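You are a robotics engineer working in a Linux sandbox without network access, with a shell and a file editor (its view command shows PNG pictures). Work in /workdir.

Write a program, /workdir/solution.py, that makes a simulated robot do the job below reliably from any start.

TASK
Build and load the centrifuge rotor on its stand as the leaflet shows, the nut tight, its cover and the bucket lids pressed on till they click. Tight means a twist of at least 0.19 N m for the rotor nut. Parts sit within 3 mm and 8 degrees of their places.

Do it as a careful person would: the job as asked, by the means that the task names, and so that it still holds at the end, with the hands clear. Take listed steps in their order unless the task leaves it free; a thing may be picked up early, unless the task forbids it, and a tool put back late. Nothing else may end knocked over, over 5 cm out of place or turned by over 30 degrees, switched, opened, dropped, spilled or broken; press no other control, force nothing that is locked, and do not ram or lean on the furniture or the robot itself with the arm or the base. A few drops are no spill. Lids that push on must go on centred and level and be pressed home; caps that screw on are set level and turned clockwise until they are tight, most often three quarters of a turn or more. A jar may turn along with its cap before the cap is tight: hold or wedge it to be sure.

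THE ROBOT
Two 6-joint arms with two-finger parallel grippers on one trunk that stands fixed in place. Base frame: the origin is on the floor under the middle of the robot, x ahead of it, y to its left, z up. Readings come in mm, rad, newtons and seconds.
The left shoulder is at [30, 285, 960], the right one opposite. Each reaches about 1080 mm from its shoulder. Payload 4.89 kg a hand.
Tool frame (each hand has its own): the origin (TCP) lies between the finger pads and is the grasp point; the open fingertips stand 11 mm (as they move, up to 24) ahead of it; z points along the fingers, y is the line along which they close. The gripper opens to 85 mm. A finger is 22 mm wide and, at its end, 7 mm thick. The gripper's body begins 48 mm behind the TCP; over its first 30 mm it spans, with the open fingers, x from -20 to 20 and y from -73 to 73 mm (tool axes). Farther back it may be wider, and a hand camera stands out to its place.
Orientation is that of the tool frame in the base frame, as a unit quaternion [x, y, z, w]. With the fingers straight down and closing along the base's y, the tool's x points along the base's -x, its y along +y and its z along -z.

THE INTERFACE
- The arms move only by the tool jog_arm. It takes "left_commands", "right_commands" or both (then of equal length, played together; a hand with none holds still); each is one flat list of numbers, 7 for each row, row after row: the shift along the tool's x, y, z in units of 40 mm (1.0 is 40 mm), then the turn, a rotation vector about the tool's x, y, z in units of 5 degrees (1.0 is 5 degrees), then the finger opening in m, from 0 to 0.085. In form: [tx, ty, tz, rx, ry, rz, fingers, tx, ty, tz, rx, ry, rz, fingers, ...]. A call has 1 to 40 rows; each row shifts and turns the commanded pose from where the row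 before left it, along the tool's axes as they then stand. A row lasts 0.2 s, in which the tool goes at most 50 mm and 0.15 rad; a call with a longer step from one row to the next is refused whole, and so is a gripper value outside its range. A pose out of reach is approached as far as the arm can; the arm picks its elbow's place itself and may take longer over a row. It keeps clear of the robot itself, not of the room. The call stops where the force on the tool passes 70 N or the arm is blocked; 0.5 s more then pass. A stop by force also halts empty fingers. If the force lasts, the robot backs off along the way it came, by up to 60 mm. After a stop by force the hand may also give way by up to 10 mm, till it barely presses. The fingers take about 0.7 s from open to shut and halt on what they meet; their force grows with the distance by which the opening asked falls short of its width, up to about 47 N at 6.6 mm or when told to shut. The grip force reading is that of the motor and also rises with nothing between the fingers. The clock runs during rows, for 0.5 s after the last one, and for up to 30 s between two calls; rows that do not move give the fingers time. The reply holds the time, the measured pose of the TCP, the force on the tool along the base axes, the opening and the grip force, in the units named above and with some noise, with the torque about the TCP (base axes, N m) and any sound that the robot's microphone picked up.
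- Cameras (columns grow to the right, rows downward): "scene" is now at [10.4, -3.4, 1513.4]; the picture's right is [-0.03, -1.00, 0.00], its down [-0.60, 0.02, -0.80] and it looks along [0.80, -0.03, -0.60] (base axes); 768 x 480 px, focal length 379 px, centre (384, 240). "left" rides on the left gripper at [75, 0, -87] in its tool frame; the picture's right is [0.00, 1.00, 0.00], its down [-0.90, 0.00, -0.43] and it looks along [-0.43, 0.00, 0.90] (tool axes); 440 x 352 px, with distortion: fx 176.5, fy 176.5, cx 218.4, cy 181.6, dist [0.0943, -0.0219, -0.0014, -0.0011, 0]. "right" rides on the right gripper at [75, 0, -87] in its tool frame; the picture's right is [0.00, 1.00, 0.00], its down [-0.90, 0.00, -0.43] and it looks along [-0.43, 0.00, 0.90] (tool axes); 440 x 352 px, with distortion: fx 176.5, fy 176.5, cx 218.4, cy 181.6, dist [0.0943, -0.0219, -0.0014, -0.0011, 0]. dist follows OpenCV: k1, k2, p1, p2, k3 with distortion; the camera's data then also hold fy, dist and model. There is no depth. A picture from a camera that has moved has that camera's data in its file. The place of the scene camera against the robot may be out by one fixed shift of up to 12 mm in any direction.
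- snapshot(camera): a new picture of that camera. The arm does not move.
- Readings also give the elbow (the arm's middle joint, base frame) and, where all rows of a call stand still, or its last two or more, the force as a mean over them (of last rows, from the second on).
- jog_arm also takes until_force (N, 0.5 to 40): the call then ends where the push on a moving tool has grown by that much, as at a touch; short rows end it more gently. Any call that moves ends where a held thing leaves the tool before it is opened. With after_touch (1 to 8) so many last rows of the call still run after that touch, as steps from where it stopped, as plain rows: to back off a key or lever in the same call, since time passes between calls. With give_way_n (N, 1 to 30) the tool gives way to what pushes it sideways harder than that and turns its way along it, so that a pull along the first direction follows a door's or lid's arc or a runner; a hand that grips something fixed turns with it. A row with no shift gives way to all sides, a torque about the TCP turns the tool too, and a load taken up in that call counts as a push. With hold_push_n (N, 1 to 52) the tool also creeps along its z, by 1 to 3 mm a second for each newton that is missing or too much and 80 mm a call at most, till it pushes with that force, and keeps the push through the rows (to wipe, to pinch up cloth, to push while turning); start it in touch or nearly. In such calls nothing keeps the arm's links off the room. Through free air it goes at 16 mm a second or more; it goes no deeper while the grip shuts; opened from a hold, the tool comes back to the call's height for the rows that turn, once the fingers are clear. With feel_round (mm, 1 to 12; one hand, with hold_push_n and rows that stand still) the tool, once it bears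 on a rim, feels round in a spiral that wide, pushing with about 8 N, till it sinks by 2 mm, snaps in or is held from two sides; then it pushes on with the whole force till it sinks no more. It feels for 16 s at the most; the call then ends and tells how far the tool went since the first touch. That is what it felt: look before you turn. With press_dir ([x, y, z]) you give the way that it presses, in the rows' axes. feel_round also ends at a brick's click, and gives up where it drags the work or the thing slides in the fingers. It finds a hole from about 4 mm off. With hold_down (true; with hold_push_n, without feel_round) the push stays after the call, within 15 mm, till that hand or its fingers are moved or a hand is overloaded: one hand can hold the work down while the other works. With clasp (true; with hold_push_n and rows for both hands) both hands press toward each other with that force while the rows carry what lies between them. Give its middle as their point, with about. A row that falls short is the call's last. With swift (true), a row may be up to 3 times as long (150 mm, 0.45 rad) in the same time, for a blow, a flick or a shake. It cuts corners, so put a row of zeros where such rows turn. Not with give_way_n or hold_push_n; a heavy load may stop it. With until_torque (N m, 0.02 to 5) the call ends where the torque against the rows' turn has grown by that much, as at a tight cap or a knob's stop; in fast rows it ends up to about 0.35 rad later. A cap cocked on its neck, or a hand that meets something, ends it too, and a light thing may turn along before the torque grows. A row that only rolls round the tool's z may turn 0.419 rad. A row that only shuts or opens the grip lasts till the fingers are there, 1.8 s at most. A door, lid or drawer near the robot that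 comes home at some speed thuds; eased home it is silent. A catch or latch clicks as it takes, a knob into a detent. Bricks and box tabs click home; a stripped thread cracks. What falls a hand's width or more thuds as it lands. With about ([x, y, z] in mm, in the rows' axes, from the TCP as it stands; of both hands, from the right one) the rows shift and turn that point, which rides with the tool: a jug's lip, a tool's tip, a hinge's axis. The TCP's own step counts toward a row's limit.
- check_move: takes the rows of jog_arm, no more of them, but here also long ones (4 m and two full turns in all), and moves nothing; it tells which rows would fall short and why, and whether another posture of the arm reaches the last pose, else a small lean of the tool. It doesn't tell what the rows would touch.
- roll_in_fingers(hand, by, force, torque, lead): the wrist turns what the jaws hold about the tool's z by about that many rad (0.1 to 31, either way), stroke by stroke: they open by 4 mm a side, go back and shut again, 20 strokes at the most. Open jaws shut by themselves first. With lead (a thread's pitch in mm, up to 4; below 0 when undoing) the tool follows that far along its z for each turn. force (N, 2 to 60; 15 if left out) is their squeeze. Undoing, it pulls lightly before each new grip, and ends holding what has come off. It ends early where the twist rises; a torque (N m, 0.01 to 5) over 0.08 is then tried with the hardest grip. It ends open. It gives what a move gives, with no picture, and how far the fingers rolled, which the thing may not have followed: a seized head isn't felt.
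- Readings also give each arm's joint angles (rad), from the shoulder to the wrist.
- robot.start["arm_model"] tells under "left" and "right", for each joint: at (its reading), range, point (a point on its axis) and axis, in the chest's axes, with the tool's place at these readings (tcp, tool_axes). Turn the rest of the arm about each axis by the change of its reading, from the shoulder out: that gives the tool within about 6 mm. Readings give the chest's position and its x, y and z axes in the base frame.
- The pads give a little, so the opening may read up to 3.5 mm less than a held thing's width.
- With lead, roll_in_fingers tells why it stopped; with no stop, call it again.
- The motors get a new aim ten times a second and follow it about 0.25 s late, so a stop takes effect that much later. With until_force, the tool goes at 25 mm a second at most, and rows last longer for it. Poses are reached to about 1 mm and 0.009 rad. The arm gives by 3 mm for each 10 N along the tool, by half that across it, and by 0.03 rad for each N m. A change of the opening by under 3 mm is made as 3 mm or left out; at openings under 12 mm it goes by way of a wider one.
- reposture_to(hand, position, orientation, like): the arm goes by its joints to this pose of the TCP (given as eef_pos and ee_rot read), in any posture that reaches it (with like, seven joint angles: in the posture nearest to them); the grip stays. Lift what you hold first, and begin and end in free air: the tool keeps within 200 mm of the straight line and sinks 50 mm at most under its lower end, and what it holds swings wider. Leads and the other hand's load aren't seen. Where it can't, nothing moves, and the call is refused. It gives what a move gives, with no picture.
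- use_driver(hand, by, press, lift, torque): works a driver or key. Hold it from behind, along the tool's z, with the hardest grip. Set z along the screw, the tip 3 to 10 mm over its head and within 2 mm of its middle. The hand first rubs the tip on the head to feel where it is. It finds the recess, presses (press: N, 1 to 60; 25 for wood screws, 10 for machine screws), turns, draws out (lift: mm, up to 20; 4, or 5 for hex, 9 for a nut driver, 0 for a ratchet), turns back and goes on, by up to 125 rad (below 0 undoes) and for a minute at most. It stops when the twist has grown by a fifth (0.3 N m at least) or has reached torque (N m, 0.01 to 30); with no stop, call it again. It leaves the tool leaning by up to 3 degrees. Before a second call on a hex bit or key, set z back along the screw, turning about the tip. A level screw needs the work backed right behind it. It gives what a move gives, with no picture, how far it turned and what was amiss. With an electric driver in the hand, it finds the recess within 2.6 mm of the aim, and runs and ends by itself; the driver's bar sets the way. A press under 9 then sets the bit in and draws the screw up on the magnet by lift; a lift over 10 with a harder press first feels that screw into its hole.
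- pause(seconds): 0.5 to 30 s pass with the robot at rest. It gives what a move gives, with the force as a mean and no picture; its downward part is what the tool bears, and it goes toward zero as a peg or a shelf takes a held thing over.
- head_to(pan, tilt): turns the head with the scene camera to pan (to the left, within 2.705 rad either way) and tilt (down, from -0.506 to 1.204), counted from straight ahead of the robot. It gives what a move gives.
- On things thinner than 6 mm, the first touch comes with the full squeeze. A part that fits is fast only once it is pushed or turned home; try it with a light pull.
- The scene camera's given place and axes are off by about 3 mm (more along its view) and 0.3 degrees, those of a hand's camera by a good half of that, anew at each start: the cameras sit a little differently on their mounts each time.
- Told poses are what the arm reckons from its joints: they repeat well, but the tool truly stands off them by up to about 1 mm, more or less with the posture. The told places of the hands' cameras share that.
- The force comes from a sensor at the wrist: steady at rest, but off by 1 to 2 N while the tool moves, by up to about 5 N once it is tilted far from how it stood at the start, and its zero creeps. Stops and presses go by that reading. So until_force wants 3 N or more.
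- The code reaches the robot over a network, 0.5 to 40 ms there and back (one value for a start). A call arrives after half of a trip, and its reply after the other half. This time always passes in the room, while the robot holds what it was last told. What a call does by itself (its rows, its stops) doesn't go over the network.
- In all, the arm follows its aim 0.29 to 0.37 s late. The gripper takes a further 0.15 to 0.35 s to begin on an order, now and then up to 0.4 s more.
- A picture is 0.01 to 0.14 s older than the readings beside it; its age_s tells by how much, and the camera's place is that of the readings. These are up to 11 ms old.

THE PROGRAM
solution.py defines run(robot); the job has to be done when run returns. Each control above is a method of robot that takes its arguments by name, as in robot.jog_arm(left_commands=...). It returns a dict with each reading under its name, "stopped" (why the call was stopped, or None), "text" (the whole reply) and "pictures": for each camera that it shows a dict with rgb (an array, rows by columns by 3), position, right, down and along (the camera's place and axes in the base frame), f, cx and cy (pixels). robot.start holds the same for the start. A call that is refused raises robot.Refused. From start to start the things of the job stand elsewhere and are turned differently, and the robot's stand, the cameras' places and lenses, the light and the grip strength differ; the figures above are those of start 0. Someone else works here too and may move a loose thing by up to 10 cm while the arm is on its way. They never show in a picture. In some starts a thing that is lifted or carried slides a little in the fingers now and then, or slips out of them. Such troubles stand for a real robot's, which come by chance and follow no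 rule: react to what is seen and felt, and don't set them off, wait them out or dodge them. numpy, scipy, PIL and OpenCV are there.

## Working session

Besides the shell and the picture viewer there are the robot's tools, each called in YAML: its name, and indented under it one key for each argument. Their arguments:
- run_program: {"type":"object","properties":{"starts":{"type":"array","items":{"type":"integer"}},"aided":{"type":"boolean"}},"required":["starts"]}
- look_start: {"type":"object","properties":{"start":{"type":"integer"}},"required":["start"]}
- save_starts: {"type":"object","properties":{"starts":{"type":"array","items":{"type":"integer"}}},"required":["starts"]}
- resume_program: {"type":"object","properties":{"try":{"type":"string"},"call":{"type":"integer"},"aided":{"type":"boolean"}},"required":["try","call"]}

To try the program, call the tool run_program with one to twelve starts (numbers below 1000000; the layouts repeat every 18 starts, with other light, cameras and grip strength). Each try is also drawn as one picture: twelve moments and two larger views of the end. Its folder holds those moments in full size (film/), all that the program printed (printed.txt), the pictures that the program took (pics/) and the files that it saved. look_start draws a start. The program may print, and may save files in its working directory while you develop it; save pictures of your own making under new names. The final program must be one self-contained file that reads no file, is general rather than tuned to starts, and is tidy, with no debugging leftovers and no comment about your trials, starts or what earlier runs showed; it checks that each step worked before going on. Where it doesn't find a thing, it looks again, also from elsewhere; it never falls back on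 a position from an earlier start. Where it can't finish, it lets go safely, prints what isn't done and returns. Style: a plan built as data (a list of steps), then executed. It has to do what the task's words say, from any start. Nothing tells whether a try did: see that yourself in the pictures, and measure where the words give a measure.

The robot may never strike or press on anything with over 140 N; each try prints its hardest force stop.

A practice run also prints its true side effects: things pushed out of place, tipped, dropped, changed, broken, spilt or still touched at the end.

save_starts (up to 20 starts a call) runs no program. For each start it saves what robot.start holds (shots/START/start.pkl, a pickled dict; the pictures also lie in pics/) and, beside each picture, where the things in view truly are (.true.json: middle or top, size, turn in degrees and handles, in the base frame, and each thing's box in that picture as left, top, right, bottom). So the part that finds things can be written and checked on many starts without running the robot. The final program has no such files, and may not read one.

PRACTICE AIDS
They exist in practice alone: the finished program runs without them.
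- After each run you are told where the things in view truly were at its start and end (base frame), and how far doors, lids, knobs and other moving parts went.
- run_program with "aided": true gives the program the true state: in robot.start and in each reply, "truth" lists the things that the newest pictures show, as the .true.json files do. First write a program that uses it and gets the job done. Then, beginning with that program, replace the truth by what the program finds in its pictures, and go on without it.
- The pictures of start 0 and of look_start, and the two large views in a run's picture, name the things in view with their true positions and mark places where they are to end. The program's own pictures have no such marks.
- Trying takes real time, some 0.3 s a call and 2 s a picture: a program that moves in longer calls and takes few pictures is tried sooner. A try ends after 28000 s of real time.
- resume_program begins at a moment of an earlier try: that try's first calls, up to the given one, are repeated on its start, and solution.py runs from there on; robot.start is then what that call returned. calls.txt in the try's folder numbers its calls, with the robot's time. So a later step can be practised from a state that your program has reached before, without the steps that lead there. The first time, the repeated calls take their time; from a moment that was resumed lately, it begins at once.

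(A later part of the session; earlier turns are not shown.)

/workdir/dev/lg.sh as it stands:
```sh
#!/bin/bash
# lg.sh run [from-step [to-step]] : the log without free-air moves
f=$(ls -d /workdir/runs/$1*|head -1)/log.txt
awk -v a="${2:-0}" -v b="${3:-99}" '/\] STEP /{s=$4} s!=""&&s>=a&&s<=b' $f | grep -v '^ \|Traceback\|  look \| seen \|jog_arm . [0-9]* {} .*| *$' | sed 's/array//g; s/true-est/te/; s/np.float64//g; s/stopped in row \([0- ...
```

run_program:
  starts: [1,2,3,4,5,6]
  aided: true

```text
start 1: the program ran to its end; ended at 471 s after 152 calls; force stops 0; side effects: cf bucket4 is still touched; picture: runs/016_start1/film.png
truly, at the start (base frame, mm): centrifuge rotor middle [665.0, 289.0, 916.0], turned -86.0 degrees; clamp washer middle [606.0, 89.0, 903.0], turned -59.0 degrees; rotor bucket middle [880.0, -77.0, 939.0], turned -86.0 degrees; tube sleeve middle [822.0, -144.0, 923.0], turned -67.0 degrees; crude oil tube middle [846.0, 357.0, 956.0], turned -73.0 degrees; rotor bucket middle [877.0, -213.0, 939.0], turned -91.0 degrees; tube sleeve middle [791.0, -206.0, 923.0], turned -90.0 degrees; crude oil tube middle [863.0, 304.0, 956.0], turned -73.0 degrees; rotor bucket middle [973.0, -292.0, 939.0], turned -92.0 degrees; tube sleeve middle [825.0, -283.0, 923.0], turned -83.0 degrees; crude oil tube middle [879.0, 250.0, 956.0], turned -73.0 degrees; rotor bucket middle [929.0, -364.0, 939.0], turned -101.0 degrees; tube sleeve middle [828.0, -427.0, 923.0], turned -93.0 degrees; crude oil tube middle [896.0, 197.0, 956.0], turned -73.0 degrees; rotor nut middle [696.0, 69.0, 910.0], turned -68.0 degrees; nut cover middle [583.0, 11.0, 906.0], turned -92.0 degrees
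truly, at the end (base frame, mm): centrifuge rotor middle [820.0, 51.0, 982.0], turned -90.0 degrees; clamp washer middle [820.0, 51.0, 1001.0], turned -51.0 degrees; rotor bucket middle [880.0, -77.0, 939.0], turned -86.0 degrees; tube sleeve middle [822.0, -144.0, 923.0], turned -67.0 degrees; crude oil tube middle [846.0, 357.0, 956.0], turned -73.0 degrees; rotor bucket middle [877.0, -213.0, 939.0], turned -91.0 degrees; tube sleeve middle [791.0, -206.0, 923.0], turned -90.0 degrees; crude oil tube middle [863.0, 304.0, 956.0], turned -73.0 degrees; rotor bucket middle [973.0, -292.0, 939.0], turned -92.0 degrees; tube sleeve middle [825.0, -283.0, 923.0], turned -83.0 degrees; crude oil tube middle [879.0, 250.0, 956.0], turned -73.0 degrees; rotor bucket middle [883.0, 50.0, 977.0], turned -5.0 degrees; tube sleeve middle [828.0, -427.0, 923.0], turned -93.0 degrees; crude oil tube middle [896.0, 197.0, 956.0], turned -73.0 degrees; rotor nut middle [820.0, 50.0, 1015.0], turned -88.0 degrees; nut cover middle [820.0, 50.0, 1025.0], turned -82.0 degrees
[152 471s] TROUBLE bucket: the bucket does not go onto its seat
[152 471s] FAILED 4 Trouble('still holding')

start 2: the program ran to its end; ended at 89 s after 33 calls; force stops 0; side effects: cf rotor is still touched; picture: runs/016_start2/film.png
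truly, at the start (base frame, mm): centrifuge rotor middle [691.0, 295.0, 916.0], turned -85.0 degrees; clamp washer middle [755.0, 165.0, 903.0], turned -90.0 degrees; rotor bucket middle [928.0, -133.0, 939.0], turned -121.0 degrees; tube sleeve middle [827.0, -141.0, 923.0], turned -84.0 degrees; crude oil tube middle [862.0, 414.0, 956.0], turned -79.0 degrees; rotor bucket middle [854.0, -237.0, 939.0], turned -89.0 degrees; tube sleeve middle [766.0, -184.0, 923.0], turned -93.0 degrees; crude oil tube middle [872.0, 359.0, 956.0], turned -79.0 degrees; rotor bucket middle [977.0, -269.0, 939.0], turned -98.0 degrees; tube sleeve middle [706.0, -313.0, 923.0], turned -111.0 degrees; crude oil tube middle [883.0, 304.0, 956.0], turned -79.0 degrees; rotor bucket middle [860.0, -342.0, 939.0], turned -122.0 degrees; tube sleeve middle [728.0, -413.0, 923.0], turned -103.0 degrees; crude oil tube middle [893.0, 249.0, 956.0], turned -79.0 degrees; rotor nut middle [594.0, 56.0, 910.0], turned -110.0 degrees; nut cover middle [621.0, -84.0, 906.0], turned -89.0 degrees
truly, at the end (base frame, mm): centrifuge rotor middle [691.0, 295.0, 956.0], turned -85.0 degrees; clamp washer middle [755.0, 165.0, 903.0], turned -90.0 degrees; rotor bucket middle [928.0, -133.0, 939.0], turned -121.0 degrees; tube sleeve middle [827.0, -141.0, 923.0], turned -84.0 degrees; rotor bucket middle [854.0, -237.0, 939.0], turned -89.0 degrees; tube sleeve middle [766.0, -184.0, 923.0], turned -93.0 degrees; rotor bucket middle [977.0, -269.0, 939.0], turned -98.0 degrees; tube sleeve middle [706.0, -313.0, 923.0], turned -111.0 degrees; crude oil tube middle [883.0, 304.0, 956.0], turned -79.0 degrees; rotor bucket middle [860.0, -342.0, 939.0], turned -122.0 degrees; tube sleeve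 middle [728.0, -413.0, 923.0], turned -103.0 degrees; crude oil tube middle [893.0, 249.0, 956.0], turned -79.0 degrees; rotor nut middle [594.0, 56.0, 910.0], turned -110.0 degrees; nut cover middle [621.0, -84.0, 906.0], turned -89.0 degrees; bucket lid middle [701.0, -78.0, 924.0], turned -96.0 degrees; bucket lid middle [697.0, -193.0, 924.0], turned -78.0 degrees
[33 89s] TROUBLE rotor: the rotor has slid
[33 89s] FAILED 0 Trouble('still holding')

start 3: the program ran to its end; ended at 490 s after 157 calls; force stops 0; side effects: cf bucket4 is still touched; picture: runs/016_start3/film.png
truly, at the start (base frame, mm): centrifuge rotor middle [710.0, 344.0, 916.0], turned -73.0 degrees; clamp washer middle [686.0, 159.0, 903.0], turned -124.0 degrees; rotor bucket middle [858.0, -100.0, 939.0], turned -106.0 degrees; tube sleeve middle [760.0, -139.0, 923.0], turned -99.0 degrees; crude oil tube middle [864.0, 390.0, 956.0], turned -64.0 degrees; rotor bucket middle [962.0, -198.0, 939.0], turned -69.0 degrees; tube sleeve middle [773.0, -226.0, 923.0], turned -94.0 degrees; crude oil tube middle [888.0, 339.0, 956.0], turned -64.0 degrees; rotor bucket middle [858.0, -215.0, 939.0], turned -107.0 degrees; tube sleeve middle [841.0, -300.0, 923.0], turned -63.0 degrees; crude oil tube middle [913.0, 289.0, 956.0], turned -64.0 degrees; rotor bucket middle [951.0, -410.0, 939.0], turned -122.0 degrees; tube sleeve middle [721.0, -417.0, 923.0], turned -101.0 degrees; crude oil tube middle [937.0, 238.0, 957.0], turned -64.0 degrees; rotor nut middle [647.0, 67.0, 910.0], turned -72.0 degrees; nut cover middle [661.0, -24.0, 906.0], turned -83.0 degrees
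truly, at the end (base frame, mm): centrifuge rotor middle [820.0, 50.0, 982.0], turned -90.0 degrees; clamp washer middle [820.0, 50.0, 1001.0], turned -144.0 degrees; rotor bucket middle [935.0, -100.0, 939.0], turned -102.0 degrees; tube sleeve middle [760.0, -139.0, 923.0], turned -99.0 degrees; crude oil tube middle [864.0, 390.0, 956.0], turned -64.0 degrees; rotor bucket middle [962.0, -198.0, 939.0], turned -69.0 degrees; tube sleeve middle [708.0, -245.0, 923.0], turned -47.0 degrees; crude oil tube middle [888.0, 339.0, 956.0], turned -64.0 degrees; rotor bucket middle [761.0, -196.0, 928.0], turned -102.0 degrees; tube sleeve middle [841.0, -300.0, 923.0], turned -63.0 degrees; crude oil tube middle [913.0, 289.0, 956.0], turned -64.0 degrees; rotor bucket middle [885.0, 50.0, 976.0], turned -175.0 degrees; crude oil tube middle [937.0, 238.0, 957.0], turned -64.0 degrees; rotor nut middle [820.0, 50.0, 1015.0], turned -62.0 degrees; nut cover middle [820.0, 50.0, 1025.0], turned -63.0 degrees; bucket lid middle [659.0, -103.0, 924.0], turned -111.0 degrees
[108 394s] TROUBLE bucket: the bucket is not where it was
[117 419s] TROUBLE bucket: the bucket has slipped out of the fingers
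[157 490s] TROUBLE bucket: the bucket does not go onto its seat
[157 490s] FAILED 4 Trouble('still holding')

start 4: the program ran to its end; ended at 322 s after 78 calls; force stops 0; side effects: none; picture: runs/016_start4/film.png
truly, at the start (base frame, mm): centrifuge rotor middle [717.0, 297.0, 916.0], turned -92.0 degrees; clamp washer middle [745.0, 175.0, 903.0], turned -118.0 degrees; rotor bucket middle [865.0, -116.0, 939.0], turned -62.0 degrees; tube sleeve middle [780.0, -128.0, 923.0], turned -84.0 degrees; crude oil tube middle [941.0, 349.0, 956.0], turned -116.0 degrees; rotor bucket middle [883.0, -205.0, 939.0], turned -88.0 degrees; tube sleeve middle [773.0, -228.0, 923.0], turned -57.0 degrees; crude oil tube middle [917.0, 299.0, 956.0], turned -116.0 degrees; rotor bucket middle [884.0, -290.0, 939.0], turned -90.0 degrees; tube sleeve middle [771.0, -299.0, 923.0], turned -103.0 degrees; crude oil tube middle [893.0, 248.0, 956.0], turned -116.0 degrees; rotor bucket middle [892.0, -425.0, 939.0], turned -93.0 degrees; tube sleeve middle [796.0, -374.0, 923.0], turned -111.0 degrees; crude oil tube middle [869.0, 198.0, 956.0], turned -116.0 degrees; rotor nut middle [638.0, 45.0, 910.0], turned -111.0 degrees; nut cover middle [703.0, 51.0, 906.0], turned -77.0 degrees
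truly, at the end (base frame, mm): centrifuge rotor middle [820.0, 50.0, 982.0], turned -90.0 degrees; clamp washer middle [819.0, 50.0, 1001.0], turned -107.0 degrees; rotor bucket middle [865.0, -116.0, 939.0], turned -62.0 degrees; tube sleeve middle [780.0, -128.0, 923.0], turned -84.0 degrees; crude oil tube middle [941.0, 349.0, 956.0], turned -116.0 degrees; rotor bucket middle [883.0, -205.0, 939.0], turned -88.0 degrees; tube sleeve middle [773.0, -228.0, 923.0], turned -57.0 degrees; crude oil tube middle [917.0, 299.0, 956.0], turned -116.0 degrees; rotor bucket middle [884.0, -290.0, 939.0], turned -90.0 degrees; tube sleeve middle [771.0, -299.0, 923.0], turned -103.0 degrees; crude oil tube middle [893.0, 248.0, 956.0], turned -116.0 degrees; rotor bucket middle [892.0, -425.0, 939.0], turned -93.0 degrees; tube sleeve middle [796.0, -374.0, 923.0], turned -111.0 degrees; crude oil tube middle [869.0, 198.0, 956.0], turned -116.0 degrees; rotor nut middle [820.0, 50.0, 1015.0], turned -152.0 degrees; nut cover middle [703.0, 51.0, 906.0], turned -77.0 degrees
[78 322s] TROUBLE cover: no cover is within reach
[78 322s] TROUBLE cover: no cover is within reach
[78 322s] TROUBLE cover: no cover is within reach
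[78 322s] TROUBLE cover: no cover is within reach
[78 322s] FAILED 3 Trouble('the cover is not fitted')

start 5: the program ran to its end; ended at 1102 s after 436 calls; force stops 0; side effects: none; picture: runs/016_start5/film.png
truly, at the start (base frame, mm): centrifuge rotor middle [692.0, 346.0, 916.0], turned -95.0 degrees; clamp washer middle [596.0, 53.0, 903.0], turned -58.0 degrees; rotor bucket middle [894.0, -113.0, 939.0], turned -107.0 degrees; tube sleeve middle [761.0, -116.0, 923.0], turned -55.0 degrees; crude oil tube middle [901.0, 451.0, 956.0], turned -112.0 degrees; rotor bucket middle [859.0, -224.0, 939.0], turned -102.0 degrees; tube sleeve middle [749.0, -224.0, 923.0], turned -105.0 degrees; crude oil tube middle [881.0, 399.0, 956.0], turned -112.0 degrees; rotor bucket middle [963.0, -207.0, 939.0], turned -117.0 degrees; tube sleeve middle [760.0, -301.0, 923.0], turned -77.0 degrees; crude oil tube middle [860.0, 347.0, 956.0], turned -112.0 degrees; rotor bucket middle [969.0, -394.0, 939.0], turned -94.0 degrees; tube sleeve middle [766.0, -394.0, 923.0], turned -122.0 degrees; crude oil tube middle [840.0, 295.0, 956.0], turned -112.0 degrees; rotor nut middle [672.0, 179.0, 910.0], turned -62.0 degrees; nut cover middle [627.0, -41.0, 906.0], turned -58.0 degrees
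truly, at the end (base frame, mm): centrifuge rotor middle [820.0, 50.0, 982.0], turned -89.0 degrees; clamp washer middle [820.0, 50.0, 1001.0], turned -50.0 degrees; rotor bucket middle [887.0, 51.0, 961.0], turned -179.0 degrees; crude oil tube middle [752.0, 48.0, 979.0], turned -142.0 degrees; rotor bucket middle [822.0, -16.0, 961.0], turned -89.0 degrees; rotor bucket middle [818.0, 116.0, 961.0], turned -89.0 degrees; tube sleeve middle [753.0, 48.0, 985.0], turned -54.0 degrees; rotor bucket middle [753.0, 48.0, 961.0], turned 1.0 degrees; rotor nut middle [820.0, 50.0, 1015.0], turned -69.0 degrees; nut cover middle [820.0, 50.0, 1025.0], turned -47.0 degrees; bucket lid middle [818.0, 116.0, 1014.0], turned -63.0 degrees; bucket lid middle [887.0, 51.0, 1014.0], turned -60.0 degrees; bucket lid middle [822.0, -16.0, 1014.0], turned -77.0 degrees; bucket lid middle [753.0, 48.0, 1014.0], turned -87.0 degrees; leaflet middle [1100.0, 82.0, 1033.0], turned -92.0 degrees; tube holder middle [871.0, 373.0, 921.0], turned -112.0 degrees
[436 1102s] END

start 6: the program ran to its end; ended at 405 s after 117 calls; force stops 0; side effects: cf bucket1 is still touched; picture: runs/016_start6/film.png
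truly, at the start (base frame, mm): centrifuge rotor middle [697.0, 346.0, 916.0], turned -101.0 degrees; clamp washer middle [670.0, 140.0, 903.0], turned -124.0 degrees; rotor bucket middle [865.0, -95.0, 939.0], turned -57.0 degrees; tube sleeve middle [712.0, -121.0, 923.0], turned -66.0 degrees; crude oil tube middle [932.0, 395.0, 956.0], turned -110.0 degrees; rotor bucket middle [859.0, -190.0, 939.0], turned -101.0 degrees; tube sleeve middle [780.0, -230.0, 923.0], turned -88.0 degrees; crude oil tube middle [913.0, 342.0, 956.0], turned -110.0 degrees; rotor bucket middle [868.0, -278.0, 939.0], turned -101.0 degrees; tube sleeve middle [773.0, -297.0, 923.0], turned -58.0 degrees; crude oil tube middle [895.0, 289.0, 956.0], turned -110.0 degrees; rotor bucket middle [982.0, -385.0, 939.0], turned -106.0 degrees; tube sleeve middle [749.0, -412.0, 923.0], turned -65.0 degrees; crude oil tube middle [876.0, 237.0, 956.0], turned -110.0 degrees; rotor nut middle [594.0, 44.0, 910.0], turned -106.0 degrees; nut cover middle [620.0, -18.0, 906.0], turned -89.0 degrees
truly, at the end (base frame, mm): centrifuge rotor middle [820.0, 50.0, 982.0], turned -90.0 degrees; clamp washer middle [819.0, 50.0, 1001.0], turned -143.0 degrees; rotor bucket middle [885.0, 48.0, 1036.0], turned 7.0 degrees; tube sleeve middle [712.0, -121.0, 923.0], turned -66.0 degrees; crude oil tube middle [932.0, 395.0, 956.0], turned -110.0 degrees; rotor bucket middle [859.0, -190.0, 939.0], turned -101.0 degrees; tube sleeve middle [780.0, -230.0, 923.0], turned -88.0 degrees; crude oil tube middle [913.0, 342.0, 956.0], turned -110.0 degrees; rotor bucket middle [868.0, -278.0, 939.0], turned -101.0 degrees; tube sleeve middle [773.0, -297.0, 923.0], turned -58.0 degrees; crude oil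 tube middle [895.0, 289.0, 956.0], turned -110.0 degrees; rotor bucket middle [982.0, -385.0, 939.0], turned -106.0 degrees; tube sleeve middle [749.0, -412.0, 923.0], turned -65.0 degrees; crude oil tube middle [876.0, 237.0, 956.0], turned -110.0 degrees; rotor nut middle [820.0, 50.0, 1015.0], turned -95.0 degrees; nut cover middle [820.0, 50.0, 1025.0], turned -79.0 degrees
[117 405s] TROUBLE bucket: the bucket has slid
[117 405s] FAILED 4 Trouble('still holding')
```

```bash
cd /workdir; echo S1; dev/lg.sh 016_start1 4 4 | head -9; echo S2; dev/lg.sh 016_start2 | head; echo S3; W=330 dev/lg.sh 016_start3 4 4 | head -20; echo S6; dev/lg.sh 016_start6 4 4 | head
```

```text
S1
[102 378s] STEP 4 bucket 0
[102 378s] choose ('right', ([ 929.63, -364.08, 900.38]), 28, -68, 30, (23.1))
[107 397s] jog_arm r 9 {'until_force': 8} [ 926.6 -359.3 994.9] F [-1. -0.1 0. ] o 56.30 | 
[112 404s] grip [ 0.53 -0.23 -0.38] [ 0.16 -0.24 1.12] sup 0.98 158 te [-0.61 -0.56 -1.04] dyaw -1.9 tilt 0
[114 410s] grip [ 0.01 -0.01 -0.05] [-0.04 0.08 3.19] sup 1.00 158 te [ 0.32 -0.3 -0.91] dyaw -5.2 tilt 0
[114 410s] sight [-0.55 0.93 0.49] sup 0.81 rotor [0.1] None
[118 422s] jog_arm r 35 {'until_force': 6} [ 881.2 48.4 1023.6] F [-2. -1. 0.3] o 40.30 | touch@33
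[121 426s] jog_arm r 9 {'until_force': 6} [ 881.5 49.5 1024.3] F [-2. -0.7 -1. ] o 40.30 | touch@7
[123 429s] jog_arm r 7 {'until_force': 6} [ 881. 49.1 1023.6] F [-1.4 -1. -0.1] o 40.30 | touch@5
S2
[25 69s] STEP 0 rotor None
[25 69s] choose ('left', ([690.79, 296.45, 900.06]), 3, 6, 0, (37.3))
[29 83s] jog_arm l 13 {'until_force': 8} [691.7 295. 921.5] F [-0.4 -0.3 0.4] o 79.00 | 
[33 89s] TROUBLE rotor: the rotor has slid
[33 89s] FAILED 0 Trouble('still holding')
<run_path>.Trouble: the rotor has slid

During handling of the above exception, another exception occurred:

<run_path>.Trouble: still holding
S3
[106 388s] STEP 4 bucket 0
[106 388s] choose ('left', ([858.21, -98.47, 900.04]), 32, -8, -80, (20.7))
[108 394s] TROUBLE bucket: the bucket is not where it was
[108 394s] choose ('right', ([ 859.61, -216.03, 900.18]), 28, 95, 20, (21.8))
[113 414s] jog_arm r 9 {'until_force': 8} [ 858.8 -220.8 993.1] F [ 1.3 -0.7 -0.3] o 56.10 | 
[116 419s] jog_arm r 9 {} [ 859. -221.1 1077.5] F [ 1.5 -1.1 -0.7] o 28.80 | stopped in row 9 (right hand): the held thing left the tool; the commanded pose is now the measured one
[117 419s] TROUBLE bucket: the bucket has slipped out of the fingers
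[119 421s] choose ('right', ([ 951.68, -409.87, 899.88]), 32, 59, 0, (21.0))
[123 430s] jog_arm r 9 {'until_force': 8} [ 947.6 -416.7 993.6] F [ 0.9 -1.9 -1.1] o 56.10 | 
[127 436s] grip [ 0.26 0.19 -0.3 ] [0.02 0.7 1.29] sup 0.96 165 te [-0.96 -0.88 -0.24] dyaw -3.0 tilt 0
[129 442s] grip [-0.21 0.01 0.11] [-0.09 -0.4 -8.49] sup 0.88 164 te [-0.74 -0.38 -0.43] dyaw 5.1 tilt 0
[129 442s] sight [-0. -0.01 -0.29] sup 0.76 rotor [0.4] None
[131 451s] jog_arm r 36 {'until_force': 6} [ 879.8 49. 1023.8] F [-0.5 -0.7 -1.1] o 40.90 | touch@35
[134 456s] jog_arm r 9 {'until_force': 6} [ 879.7 49.3 1023.4] F [-0.4 -1.2 -1.4] o 40.90 | touch@7
[136 458s] jog_arm r 7 {'until_force': 6} [ 880. 49.6 1022.9] F [-3.2 -1.6 -1. ] o 40.90 | touch@6
[138 461s] jog_arm r 7 {'until_force': 6} [ 879.7 49.7 1023. ] F [ 0.1 0.4 -0.5] o 40.90 | touch@5
[140 464s] jog_arm r 7 {'until_force': 6} [ 879.7 49.5 1022.8] F [ 0. -0.4 -0.7] o 40.90 | touch@5
[143 468s] jog_arm r 9 {'until_force': 6} [ 878.5 49.3 1023.4] F [-0.7 -1.1 -2.5] o 40.90 | touch@6
[146 473s] jog_arm r 11 {'until_force': 6} [ 878.4 51.3 1022.1] F [-0.3 -1.1 -1.5] o 40.90 | touch@9
[149 478s] jog_arm r 10 {'until_force': 6} [ 879.1 48. 1023.2] F [-0.1 -0.3 -0.5] o 40.90 | touch@8
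S6
[105 382s] STEP 4 bucket 0
[105 382s] choose ('left', ([865.7 , -94.13, 899.42]), 28, -49, 10, (24.7))
[109 392s] jog_arm l 9 {'until_force': 8} [861.4 -92.1 994.1] F [ 0.9 -0.7 0.4] o 56.00 | 
[115 401s] grip [ 0.05 -0.16 -0.17] [ 0.09 0.04 -7.67] sup 0.93 159 te [-0.15 0.71 -0.06] dyaw 7.8 tilt 0
[117 405s] TROUBLE bucket: the bucket has slid
[117 405s] FAILED 4 Trouble('still holding')
<run_path>.Trouble: the bucket has slid

During handling of the above exception, another exception occurred:
```

```bash
cd /workdir && ls . src dev tmp runs && wc -l src/*.py && cat src/00* src/10_geometry.py src/20_parts.py
```

```text
.:
dev
pics
runs
shots
solution.py
src
start0
tmp

dev:
base.py
build.py
collect.py
crop.py
debug.py
hooks.py
lab.py
lg.sh
mont.py
tri.py
v.py
vt.py

runs:
002_start1
003_start0
004_start0
005_start0
006_start13
006_start2
006_start7
007_start0
008_start0
009_start0
010_start0
011_start0
012_start0
013_start0
014_start0
015_start0
016_start1
016_start2
016_start3
016_start4
016_start5
016_start6

src:
10_geometry.py
20_parts.py
30_vision.py
35_finding.py
40_hand.py
50_bench.py
60_job.py

tmp:
a.png
b.png
c.png
det.py
exp.py
plan.py
t.py
  144 src/10_geometry.py
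  135 src/20_parts.py
  247 src/30_vision.py
  118 src/35_finding.py
  117 src/40_hand.py
  155 src/50_bench.py
  262 src/60_job.py
 1178 total
import copy
import itertools
import math
import re
from dataclasses import dataclass
from functools import lru_cache

import cv2
import numpy as np
from scipy.ndimage import map_coordinates
from scipy.spatial import ConvexHull
from scipy.spatial.transform import Rotation

# ------------------------------------------------------------------ geometry
# Lengths are in mm and angles in degrees. A pose is a 4 x 4 matrix.

UP = np.array([0.0, 0.0, 1.0])


def pose(at=(0, 0, 0), turn=(0, 0, 0)):
    """The pose with its origin at `at`, turned by the rotation vector `turn`."""
    m = np.eye(4)
    m[:3, :3] = cv2.Rodrigues(np.radians(np.asarray(turn, float)))[0]
    m[:3, 3] = at
    return m


def upright(at, yaw=0.0):
    return pose(at, (0, 0, yaw))


def inverse(m):
    out = np.eye(4)
    out[:3, :3] = m[:3, :3].T
    out[:3, 3] = -m[:3, :3].T @ m[:3, 3]
    return out


def apply(m, points):
    return np.asarray(points, float) @ m[:3, :3].T + m[:3, 3]


def shifted(m, by):
    out = m.copy()
    out[:3, 3] += by
    return out


def turn_between(a, b):
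    """The rotation vector, in a's axes, that turns pose a into pose b."""
    return Rotation.from_matrix(a[:3, :3].T @ b[:3, :3]).as_rotvec(degrees=True)


def yaw_of(m):
    return math.degrees(math.atan2(m[1, 0], m[0, 0]))


def tilt_of(m):
    return math.degrees(math.acos(np.clip(m[2, 2], -1, 1)))


def wrap(angle, period=360.0):
    return (angle + period / 2) % period - period / 2


def norm(v):
    return float(np.linalg.norm(v))


def circle(radius, z, n=48):
    a = np.arange(n) * 2 * np.pi / n
    return np.stack([radius * np.cos(a), radius * np.sin(a), np.full(n, float(z))], -1)


def lathe(*profile):
    """Corners of a round convex body, from (radius, height) pairs."""
    return np.vstack([circle(r, z) for r, z in profile])


def block(xs, ys, zs):
    return np.array([[x, y, z] for x in xs for y in ys for z in zs], float)


def subdivide(ring, longest=6.0):
    """The closed line through these corners, with no piece longer than `longest`."""
    sides = np.roll(ring, -1, 0) - ring
    pieces = np.ceil(np.linalg.norm(sides, axis=1) / longest).clip(1).astype(int)
    which = np.repeat(np.arange(len(ring)), pieces)
    share = (np.arange(len(which)) - (np.cumsum(pieces) - pieces)[which]) / pieces[which]
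    return ring[which] + sides[which] * share[:, None]


class Solid:
    """A convex body. `tone` names the colour channel in which its outline shows."""

    def __init__(self, corners, tone=None):
        self.corners = np.asarray(corners, float)
        self.tone = tone
        hull = ConvexHull(self.corners)
        self.planes = np.unique(hull.equations.round(4), axis=0)
        self.faces = self.corners[hull.simplices]

    def crosses(self, eye, points, grow, reach=1.0):
        """Whether the sight lines to the points, `reach` times as long, pass through the body."""
        start = self.planes[:, :3] @ eye + self.planes[:, 3] - grow
        rate = (points - eye) @ self.planes[:, :3].T
        rate[np.abs(rate) < 1e-9] = 1e-9
        t = -start / rate
        enter = np.where(rate < 0, t, 0).max(-1)
        leave = np.where(rate > 0, t, np.inf).min(-1)
        return enter < np.minimum(leave, reach)


class Shape:
    """Convex solids, and creases on them as (corners of a closed line, tone)."""

    def __init__(self, solids, creases=()):
        self.solids = list(solids)
        self.creases = list(creases)
        self.corners = np.vstack([s.corners for s in self.solids])
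        points = np.vstack([subdivide(face) for solid in self.solids for face in solid.faces])
        self.surface = points[np.unique(np.rint(points / 6), axis=0, return_index=True)[1]]


def posts_at(at, posts):
    """Obstacles are upright posts, as rows of x, y, top and radius. This moves them to a pose."""
    posts = np.array(posts, float)
    return np.column_stack([apply(at, posts[:, :3]), posts[:, 3]])


def distances(points, posts):
    """How far each point lies beside, and how far above, each post."""
    apart = points[:, None] - posts[:, :3]
    return np.hypot(apart[..., 0], apart[..., 1]) - posts[:, 3], apart[..., 2]


def clearance(points, posts):
    return float(np.maximum(*distances(points, posts)).min())


def rise_over(points, posts, gap):
    """How far the points have to rise to pass the posts with this gap."""
    beside, above = distances(points, posts)
    return float(np.where(beside < gap, gap - above, 0).max())


# --------------------------------------------------------------------- parts
# A part's frame has its origin in the middle of its foot and z along its axis.

def trunnion(y0, y1):
    return np.vstack([circle(3.5, y, 16)[:, [0, 2, 1]] + [0, 0, PIN_HEIGHT] for y in (y0, y1)])


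def fork_arm(side, quarter):
    """One arm of a rotor fork, as the solids before and behind its notch."""
    ys = (side * 23.5, side * 31.5)
    turn = upright((0, 0, 0), 90 * quarter)
    pieces = [block((31.5, 59), ys, (0, 22)),
              block((59, 72), ys, (0, 10)),
              np.vstack([block((70.5, 82), ys, (5, 18)), block((73, 77), ys, (0, 22))])]
    return [Solid(apply(turn, piece)) for piece in pieces]


def fork_top(side, quarter):
    y0, y1 = sorted((side * 23.5, side * 31.5))
    return apply(upright((0, 0, 0), 90 * quarter), [[31.5, y0, 22], [58.5, y0, 22], [58.5, y1, 22], [31.5, y1, 22]])


def square(half, z):
    return np.array([[half, half, z], [-half, half, z], [-half, -half, z], [half, -half, z]], float)


PIN_HEIGHT = 56.4
FORK_ARMS = [(side, quarter) for side in (-1, 1) for quarter in range(4)]

STAND = Shape(
    [Solid(np.vstack([square(80.3, 0), square(80.3, 8), square(79.3, 9)]), "dark"),
     Solid(lathe((22.2, 9), (22.2, 15))), Solid(lathe((14.2, 9), (14.2, 66))),
     Solid(block((-7, 7), (-7, 7), (66, 80))), Solid(lathe((4, 66), (4, 113), (3, 114)), "any")],
    [(circle(22.2, 15.2), "light"), (circle(14.2, 66), "any")])
ROTOR = Shape(
    [Solid(block((-31.5, 31.5), (-31.5, 31.5), (0, 22))), Solid(lathe((18, 22), (18, 31), (17, 32)))]
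    + [solid for arm in FORK_ARMS for solid in fork_arm(*arm)],
    [(circle(4.6, 32), "dark"), (circle(17.5, 31.8), "any"), (square(31.5, 22), "any")]
    + [(fork_top(*arm), "any") for arm in FORK_ARMS])
WASHER = Shape([Solid(lathe((15.5, 0), (16, 1), (16, 5), (15.2, 6)), "yellow")])
NUT = Shape([Solid(lathe((15, 0), (15, 13)), "any"), Solid(lathe((11.2, 13), (11.2, 20), (10.4, 21)))],
            [(circle(4.2, 21), "dark"), (circle(11, 20.6), "any")])
COVER = Shape([Solid(lathe((14.5, 0), (14.5, 11.5), (13, 13)), "red")])
BUCKET = Shape(
    [Solid(lathe((20.5, 0), (22, 2), (22.4, 67.8)), "dark"), Solid(lathe((20.2, 67.8), (20.2, 77), (19.5, 78)), "dark"),
     Solid(trunnion(22, 31)), Solid(trunnion(-22, -31))],
    [(circle(18.8, 78), "dark")])
PINS = Shape([Solid(lathe((22.4, 0), (22.4, 67.8))), Solid(lathe((20.2, 67.8), (20.2, 78))),
              Solid(trunnion(22, 31), "any"), Solid(trunnion(-22, -31), "any")])
SLEEVE = Shape([Solid(lathe((16.4, 0), (17.4, 1.5), (17.4, 38)), "yellow"),
                Solid(lathe((20.3, 38), (20.3, 46.5)), "yellow")])
TUBE = Shape([Solid(lathe((5, 0), (12.5, 14), (12.5, 92))), Solid(lathe((14.7, 92), (14.7, 104), (13.8, 105)), "green")])
LID = Shape([Solid(lathe((24, 0), (24, 47), (23.5, 47.7)), "any")], [(circle(23.8, 47.5), "blue")])


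STAND_POSTS = [(0, 0, 9, 113), (0, 0, 66, 14.5), (0, 0, 80, 10), (0, 0, 114, 4)]
ROTOR_POSTS = [(0, 0, 22, 31.5), (0, 0, 32, 18)] + [
    (*apply(upright((0, 0, 0), 90 * quarter), (along, side * 27.5, 22)), 4.5)
    for side, quarter in FORK_ARMS for along in range(20, 81, 6)]
RACK_POSTS = [(0, 0, 38, 38)]
FORK_RADIUS = 66.0


@dataclass(frozen=True, eq=False)
class Kind:
    name: str
    shape: Shape
    posts: list         # the room that it takes up
    count: int
    mark: tuple         # round mark on top that gives it away: tone, inner and outer radius, radius around
    colour: tuple       # tone and least value of that tone on the mark
    width: float        # between the finger pads
    grip_height: float  # of the fingertips over its foot
    leans: tuple        # that the tool may have
    lift: float         # straight up, before it is carried off
    seat: float         # height of its foot over the stand's foot, when fitted
    entry: float        # how far above that it begins to go in
    onto: str = None    # the part in a fork that it has to meet
    period: float = 0   # turn after which it looks the same; 0 if it is round
    raised: float = 0   # height of its foot over the bench, when loose

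    @property
    def height(self):
        return self.shape.corners[:, 2].max()


STEEP, LEANING = (0, 3, 6, 10, 14), (8, 12, 16, 20, 24, 28, 32, 36)
KINDS = {kind.name: kind for kind in (
    Kind("rotor", ROTOR, ROTOR_POSTS, 1, ("dark", 0, 4.6, 10), ("dark", -0.65),
         width=63, grip_height=3, leans=STEEP, lift=45, seat=66, entry=48, period=90),
    Kind("washer", WASHER, [(0, 0, 6, 16)], 1, ("yellow", 6, 15, 22), ("yellow", 0.04),
         width=32, grip_height=1, leans=STEEP, lift=45, seat=98, entry=16),
    Kind("nut", NUT, [(0, 0, 21, 15)], 1, ("dark", 0, 4.2, 9), ("dark", -0.65),
         width=30, grip_height=2.5, leans=(0,), lift=45, seat=104.3, entry=8),
    Kind("cover", COVER, [(0, 0, 13, 14.5)], 1, ("red", 0, 14, 20), ("red", 0.2),
         width=29, grip_height=2, leans=STEEP, lift=45, seat=118, entry=7.5),
    Kind("bucket", BUCKET, [(0, 0, 78, 22.5), (0, 27, 60, 4.5), (0, -27, 60, 4.5)], 4,
         ("dark", 0, 18, 27), ("dark", -0.3),
         width=40.4, grip_height=68.8, leans=LEANING, lift=85, seat=22, entry=66, period=180),
    Kind("sleeve", SLEEVE, [(0, 0, 46.5, 20.3)], 4, ("yellow", 15, 20, 27), ("yellow", 0.25),
         width=40.6, grip_height=39.5, leans=LEANING, lift=60, seat=62, entry=38, onto="bucket"),
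    Kind("tube", TUBE, [(0, 0, 105, 14.7)], 4, ("green", 0, 14, 20), ("green", 0.1),
         width=29.4, grip_height=88, leans=LEANING, lift=112, seat=27, entry=81, onto="sleeve", raised=4),
    Kind("lid", LID, [(0, 0, 47.7, 24)], 4, ("blue", 0, 23, 31), ("blue", 0.05),
         width=48, grip_height=20, leans=LEANING, lift=60, seat=90, entry=42, onto="sleeve"),
)}


def fingertip(opening):
    """How far the fingertips stand ahead of the TCP at this opening."""
    return -32.5 + math.sqrt(56.5 ** 2 - (opening / 2 - 6.5) ** 2)


@lru_cache(maxsize=None)
def gripper(opening):
    """The gripper with its camera, in the tool's frame and a little oversize."""
    half, tip = opening / 2, fingertip(opening)
    solids = [Solid(block((-22, 22), (-38, 38), (-90, -48))), Solid(lathe((38, -150), (38, -62))),
              Solid(block((30, 100), (-20, 20), (-135, -90)))]
    for s in (-1, 1):
        solids += [Solid(block((-11, 11), (s * half, s * (half + 8)), (tip, tip - 38))),
                   Solid(np.vstack([block((-8, 8), (s * half, s * (half + 11)), (tip - 10,)),
                                    block((-8, 8), (s * half, s * (half + 15)), (tip - 38,))])),
                   Solid(np.vstack([block((-19, 19), (s * (half + 2), s * (half + 16)), (tip - 36,)),
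                                    block((-19, 19), (s * (half + 2), s * (half + 30)), (tip - 52,)),
                                    block((-19, 19), (s * 12, s * max(half + 30, 52)), (-75,))]))]
    return Shape(solids)


FINGERTIPS = Shape(
    [Solid(block((-10.5, 8.5), (s * 42.6, s * 51.1), (10.6, -25.5)), "dark") for s in (-1, 1)]
    + [Solid(np.vstack([block((-3.6, 9.7), (s * 44.6, s * 53.7), (-3, -25.5)),
                        block((-3.6, 9.7), (s * 44.6, s * 51), (0.9,))]), "dark") for s in (-1, 1)])cat: 'src/00*': No such file or directory
```

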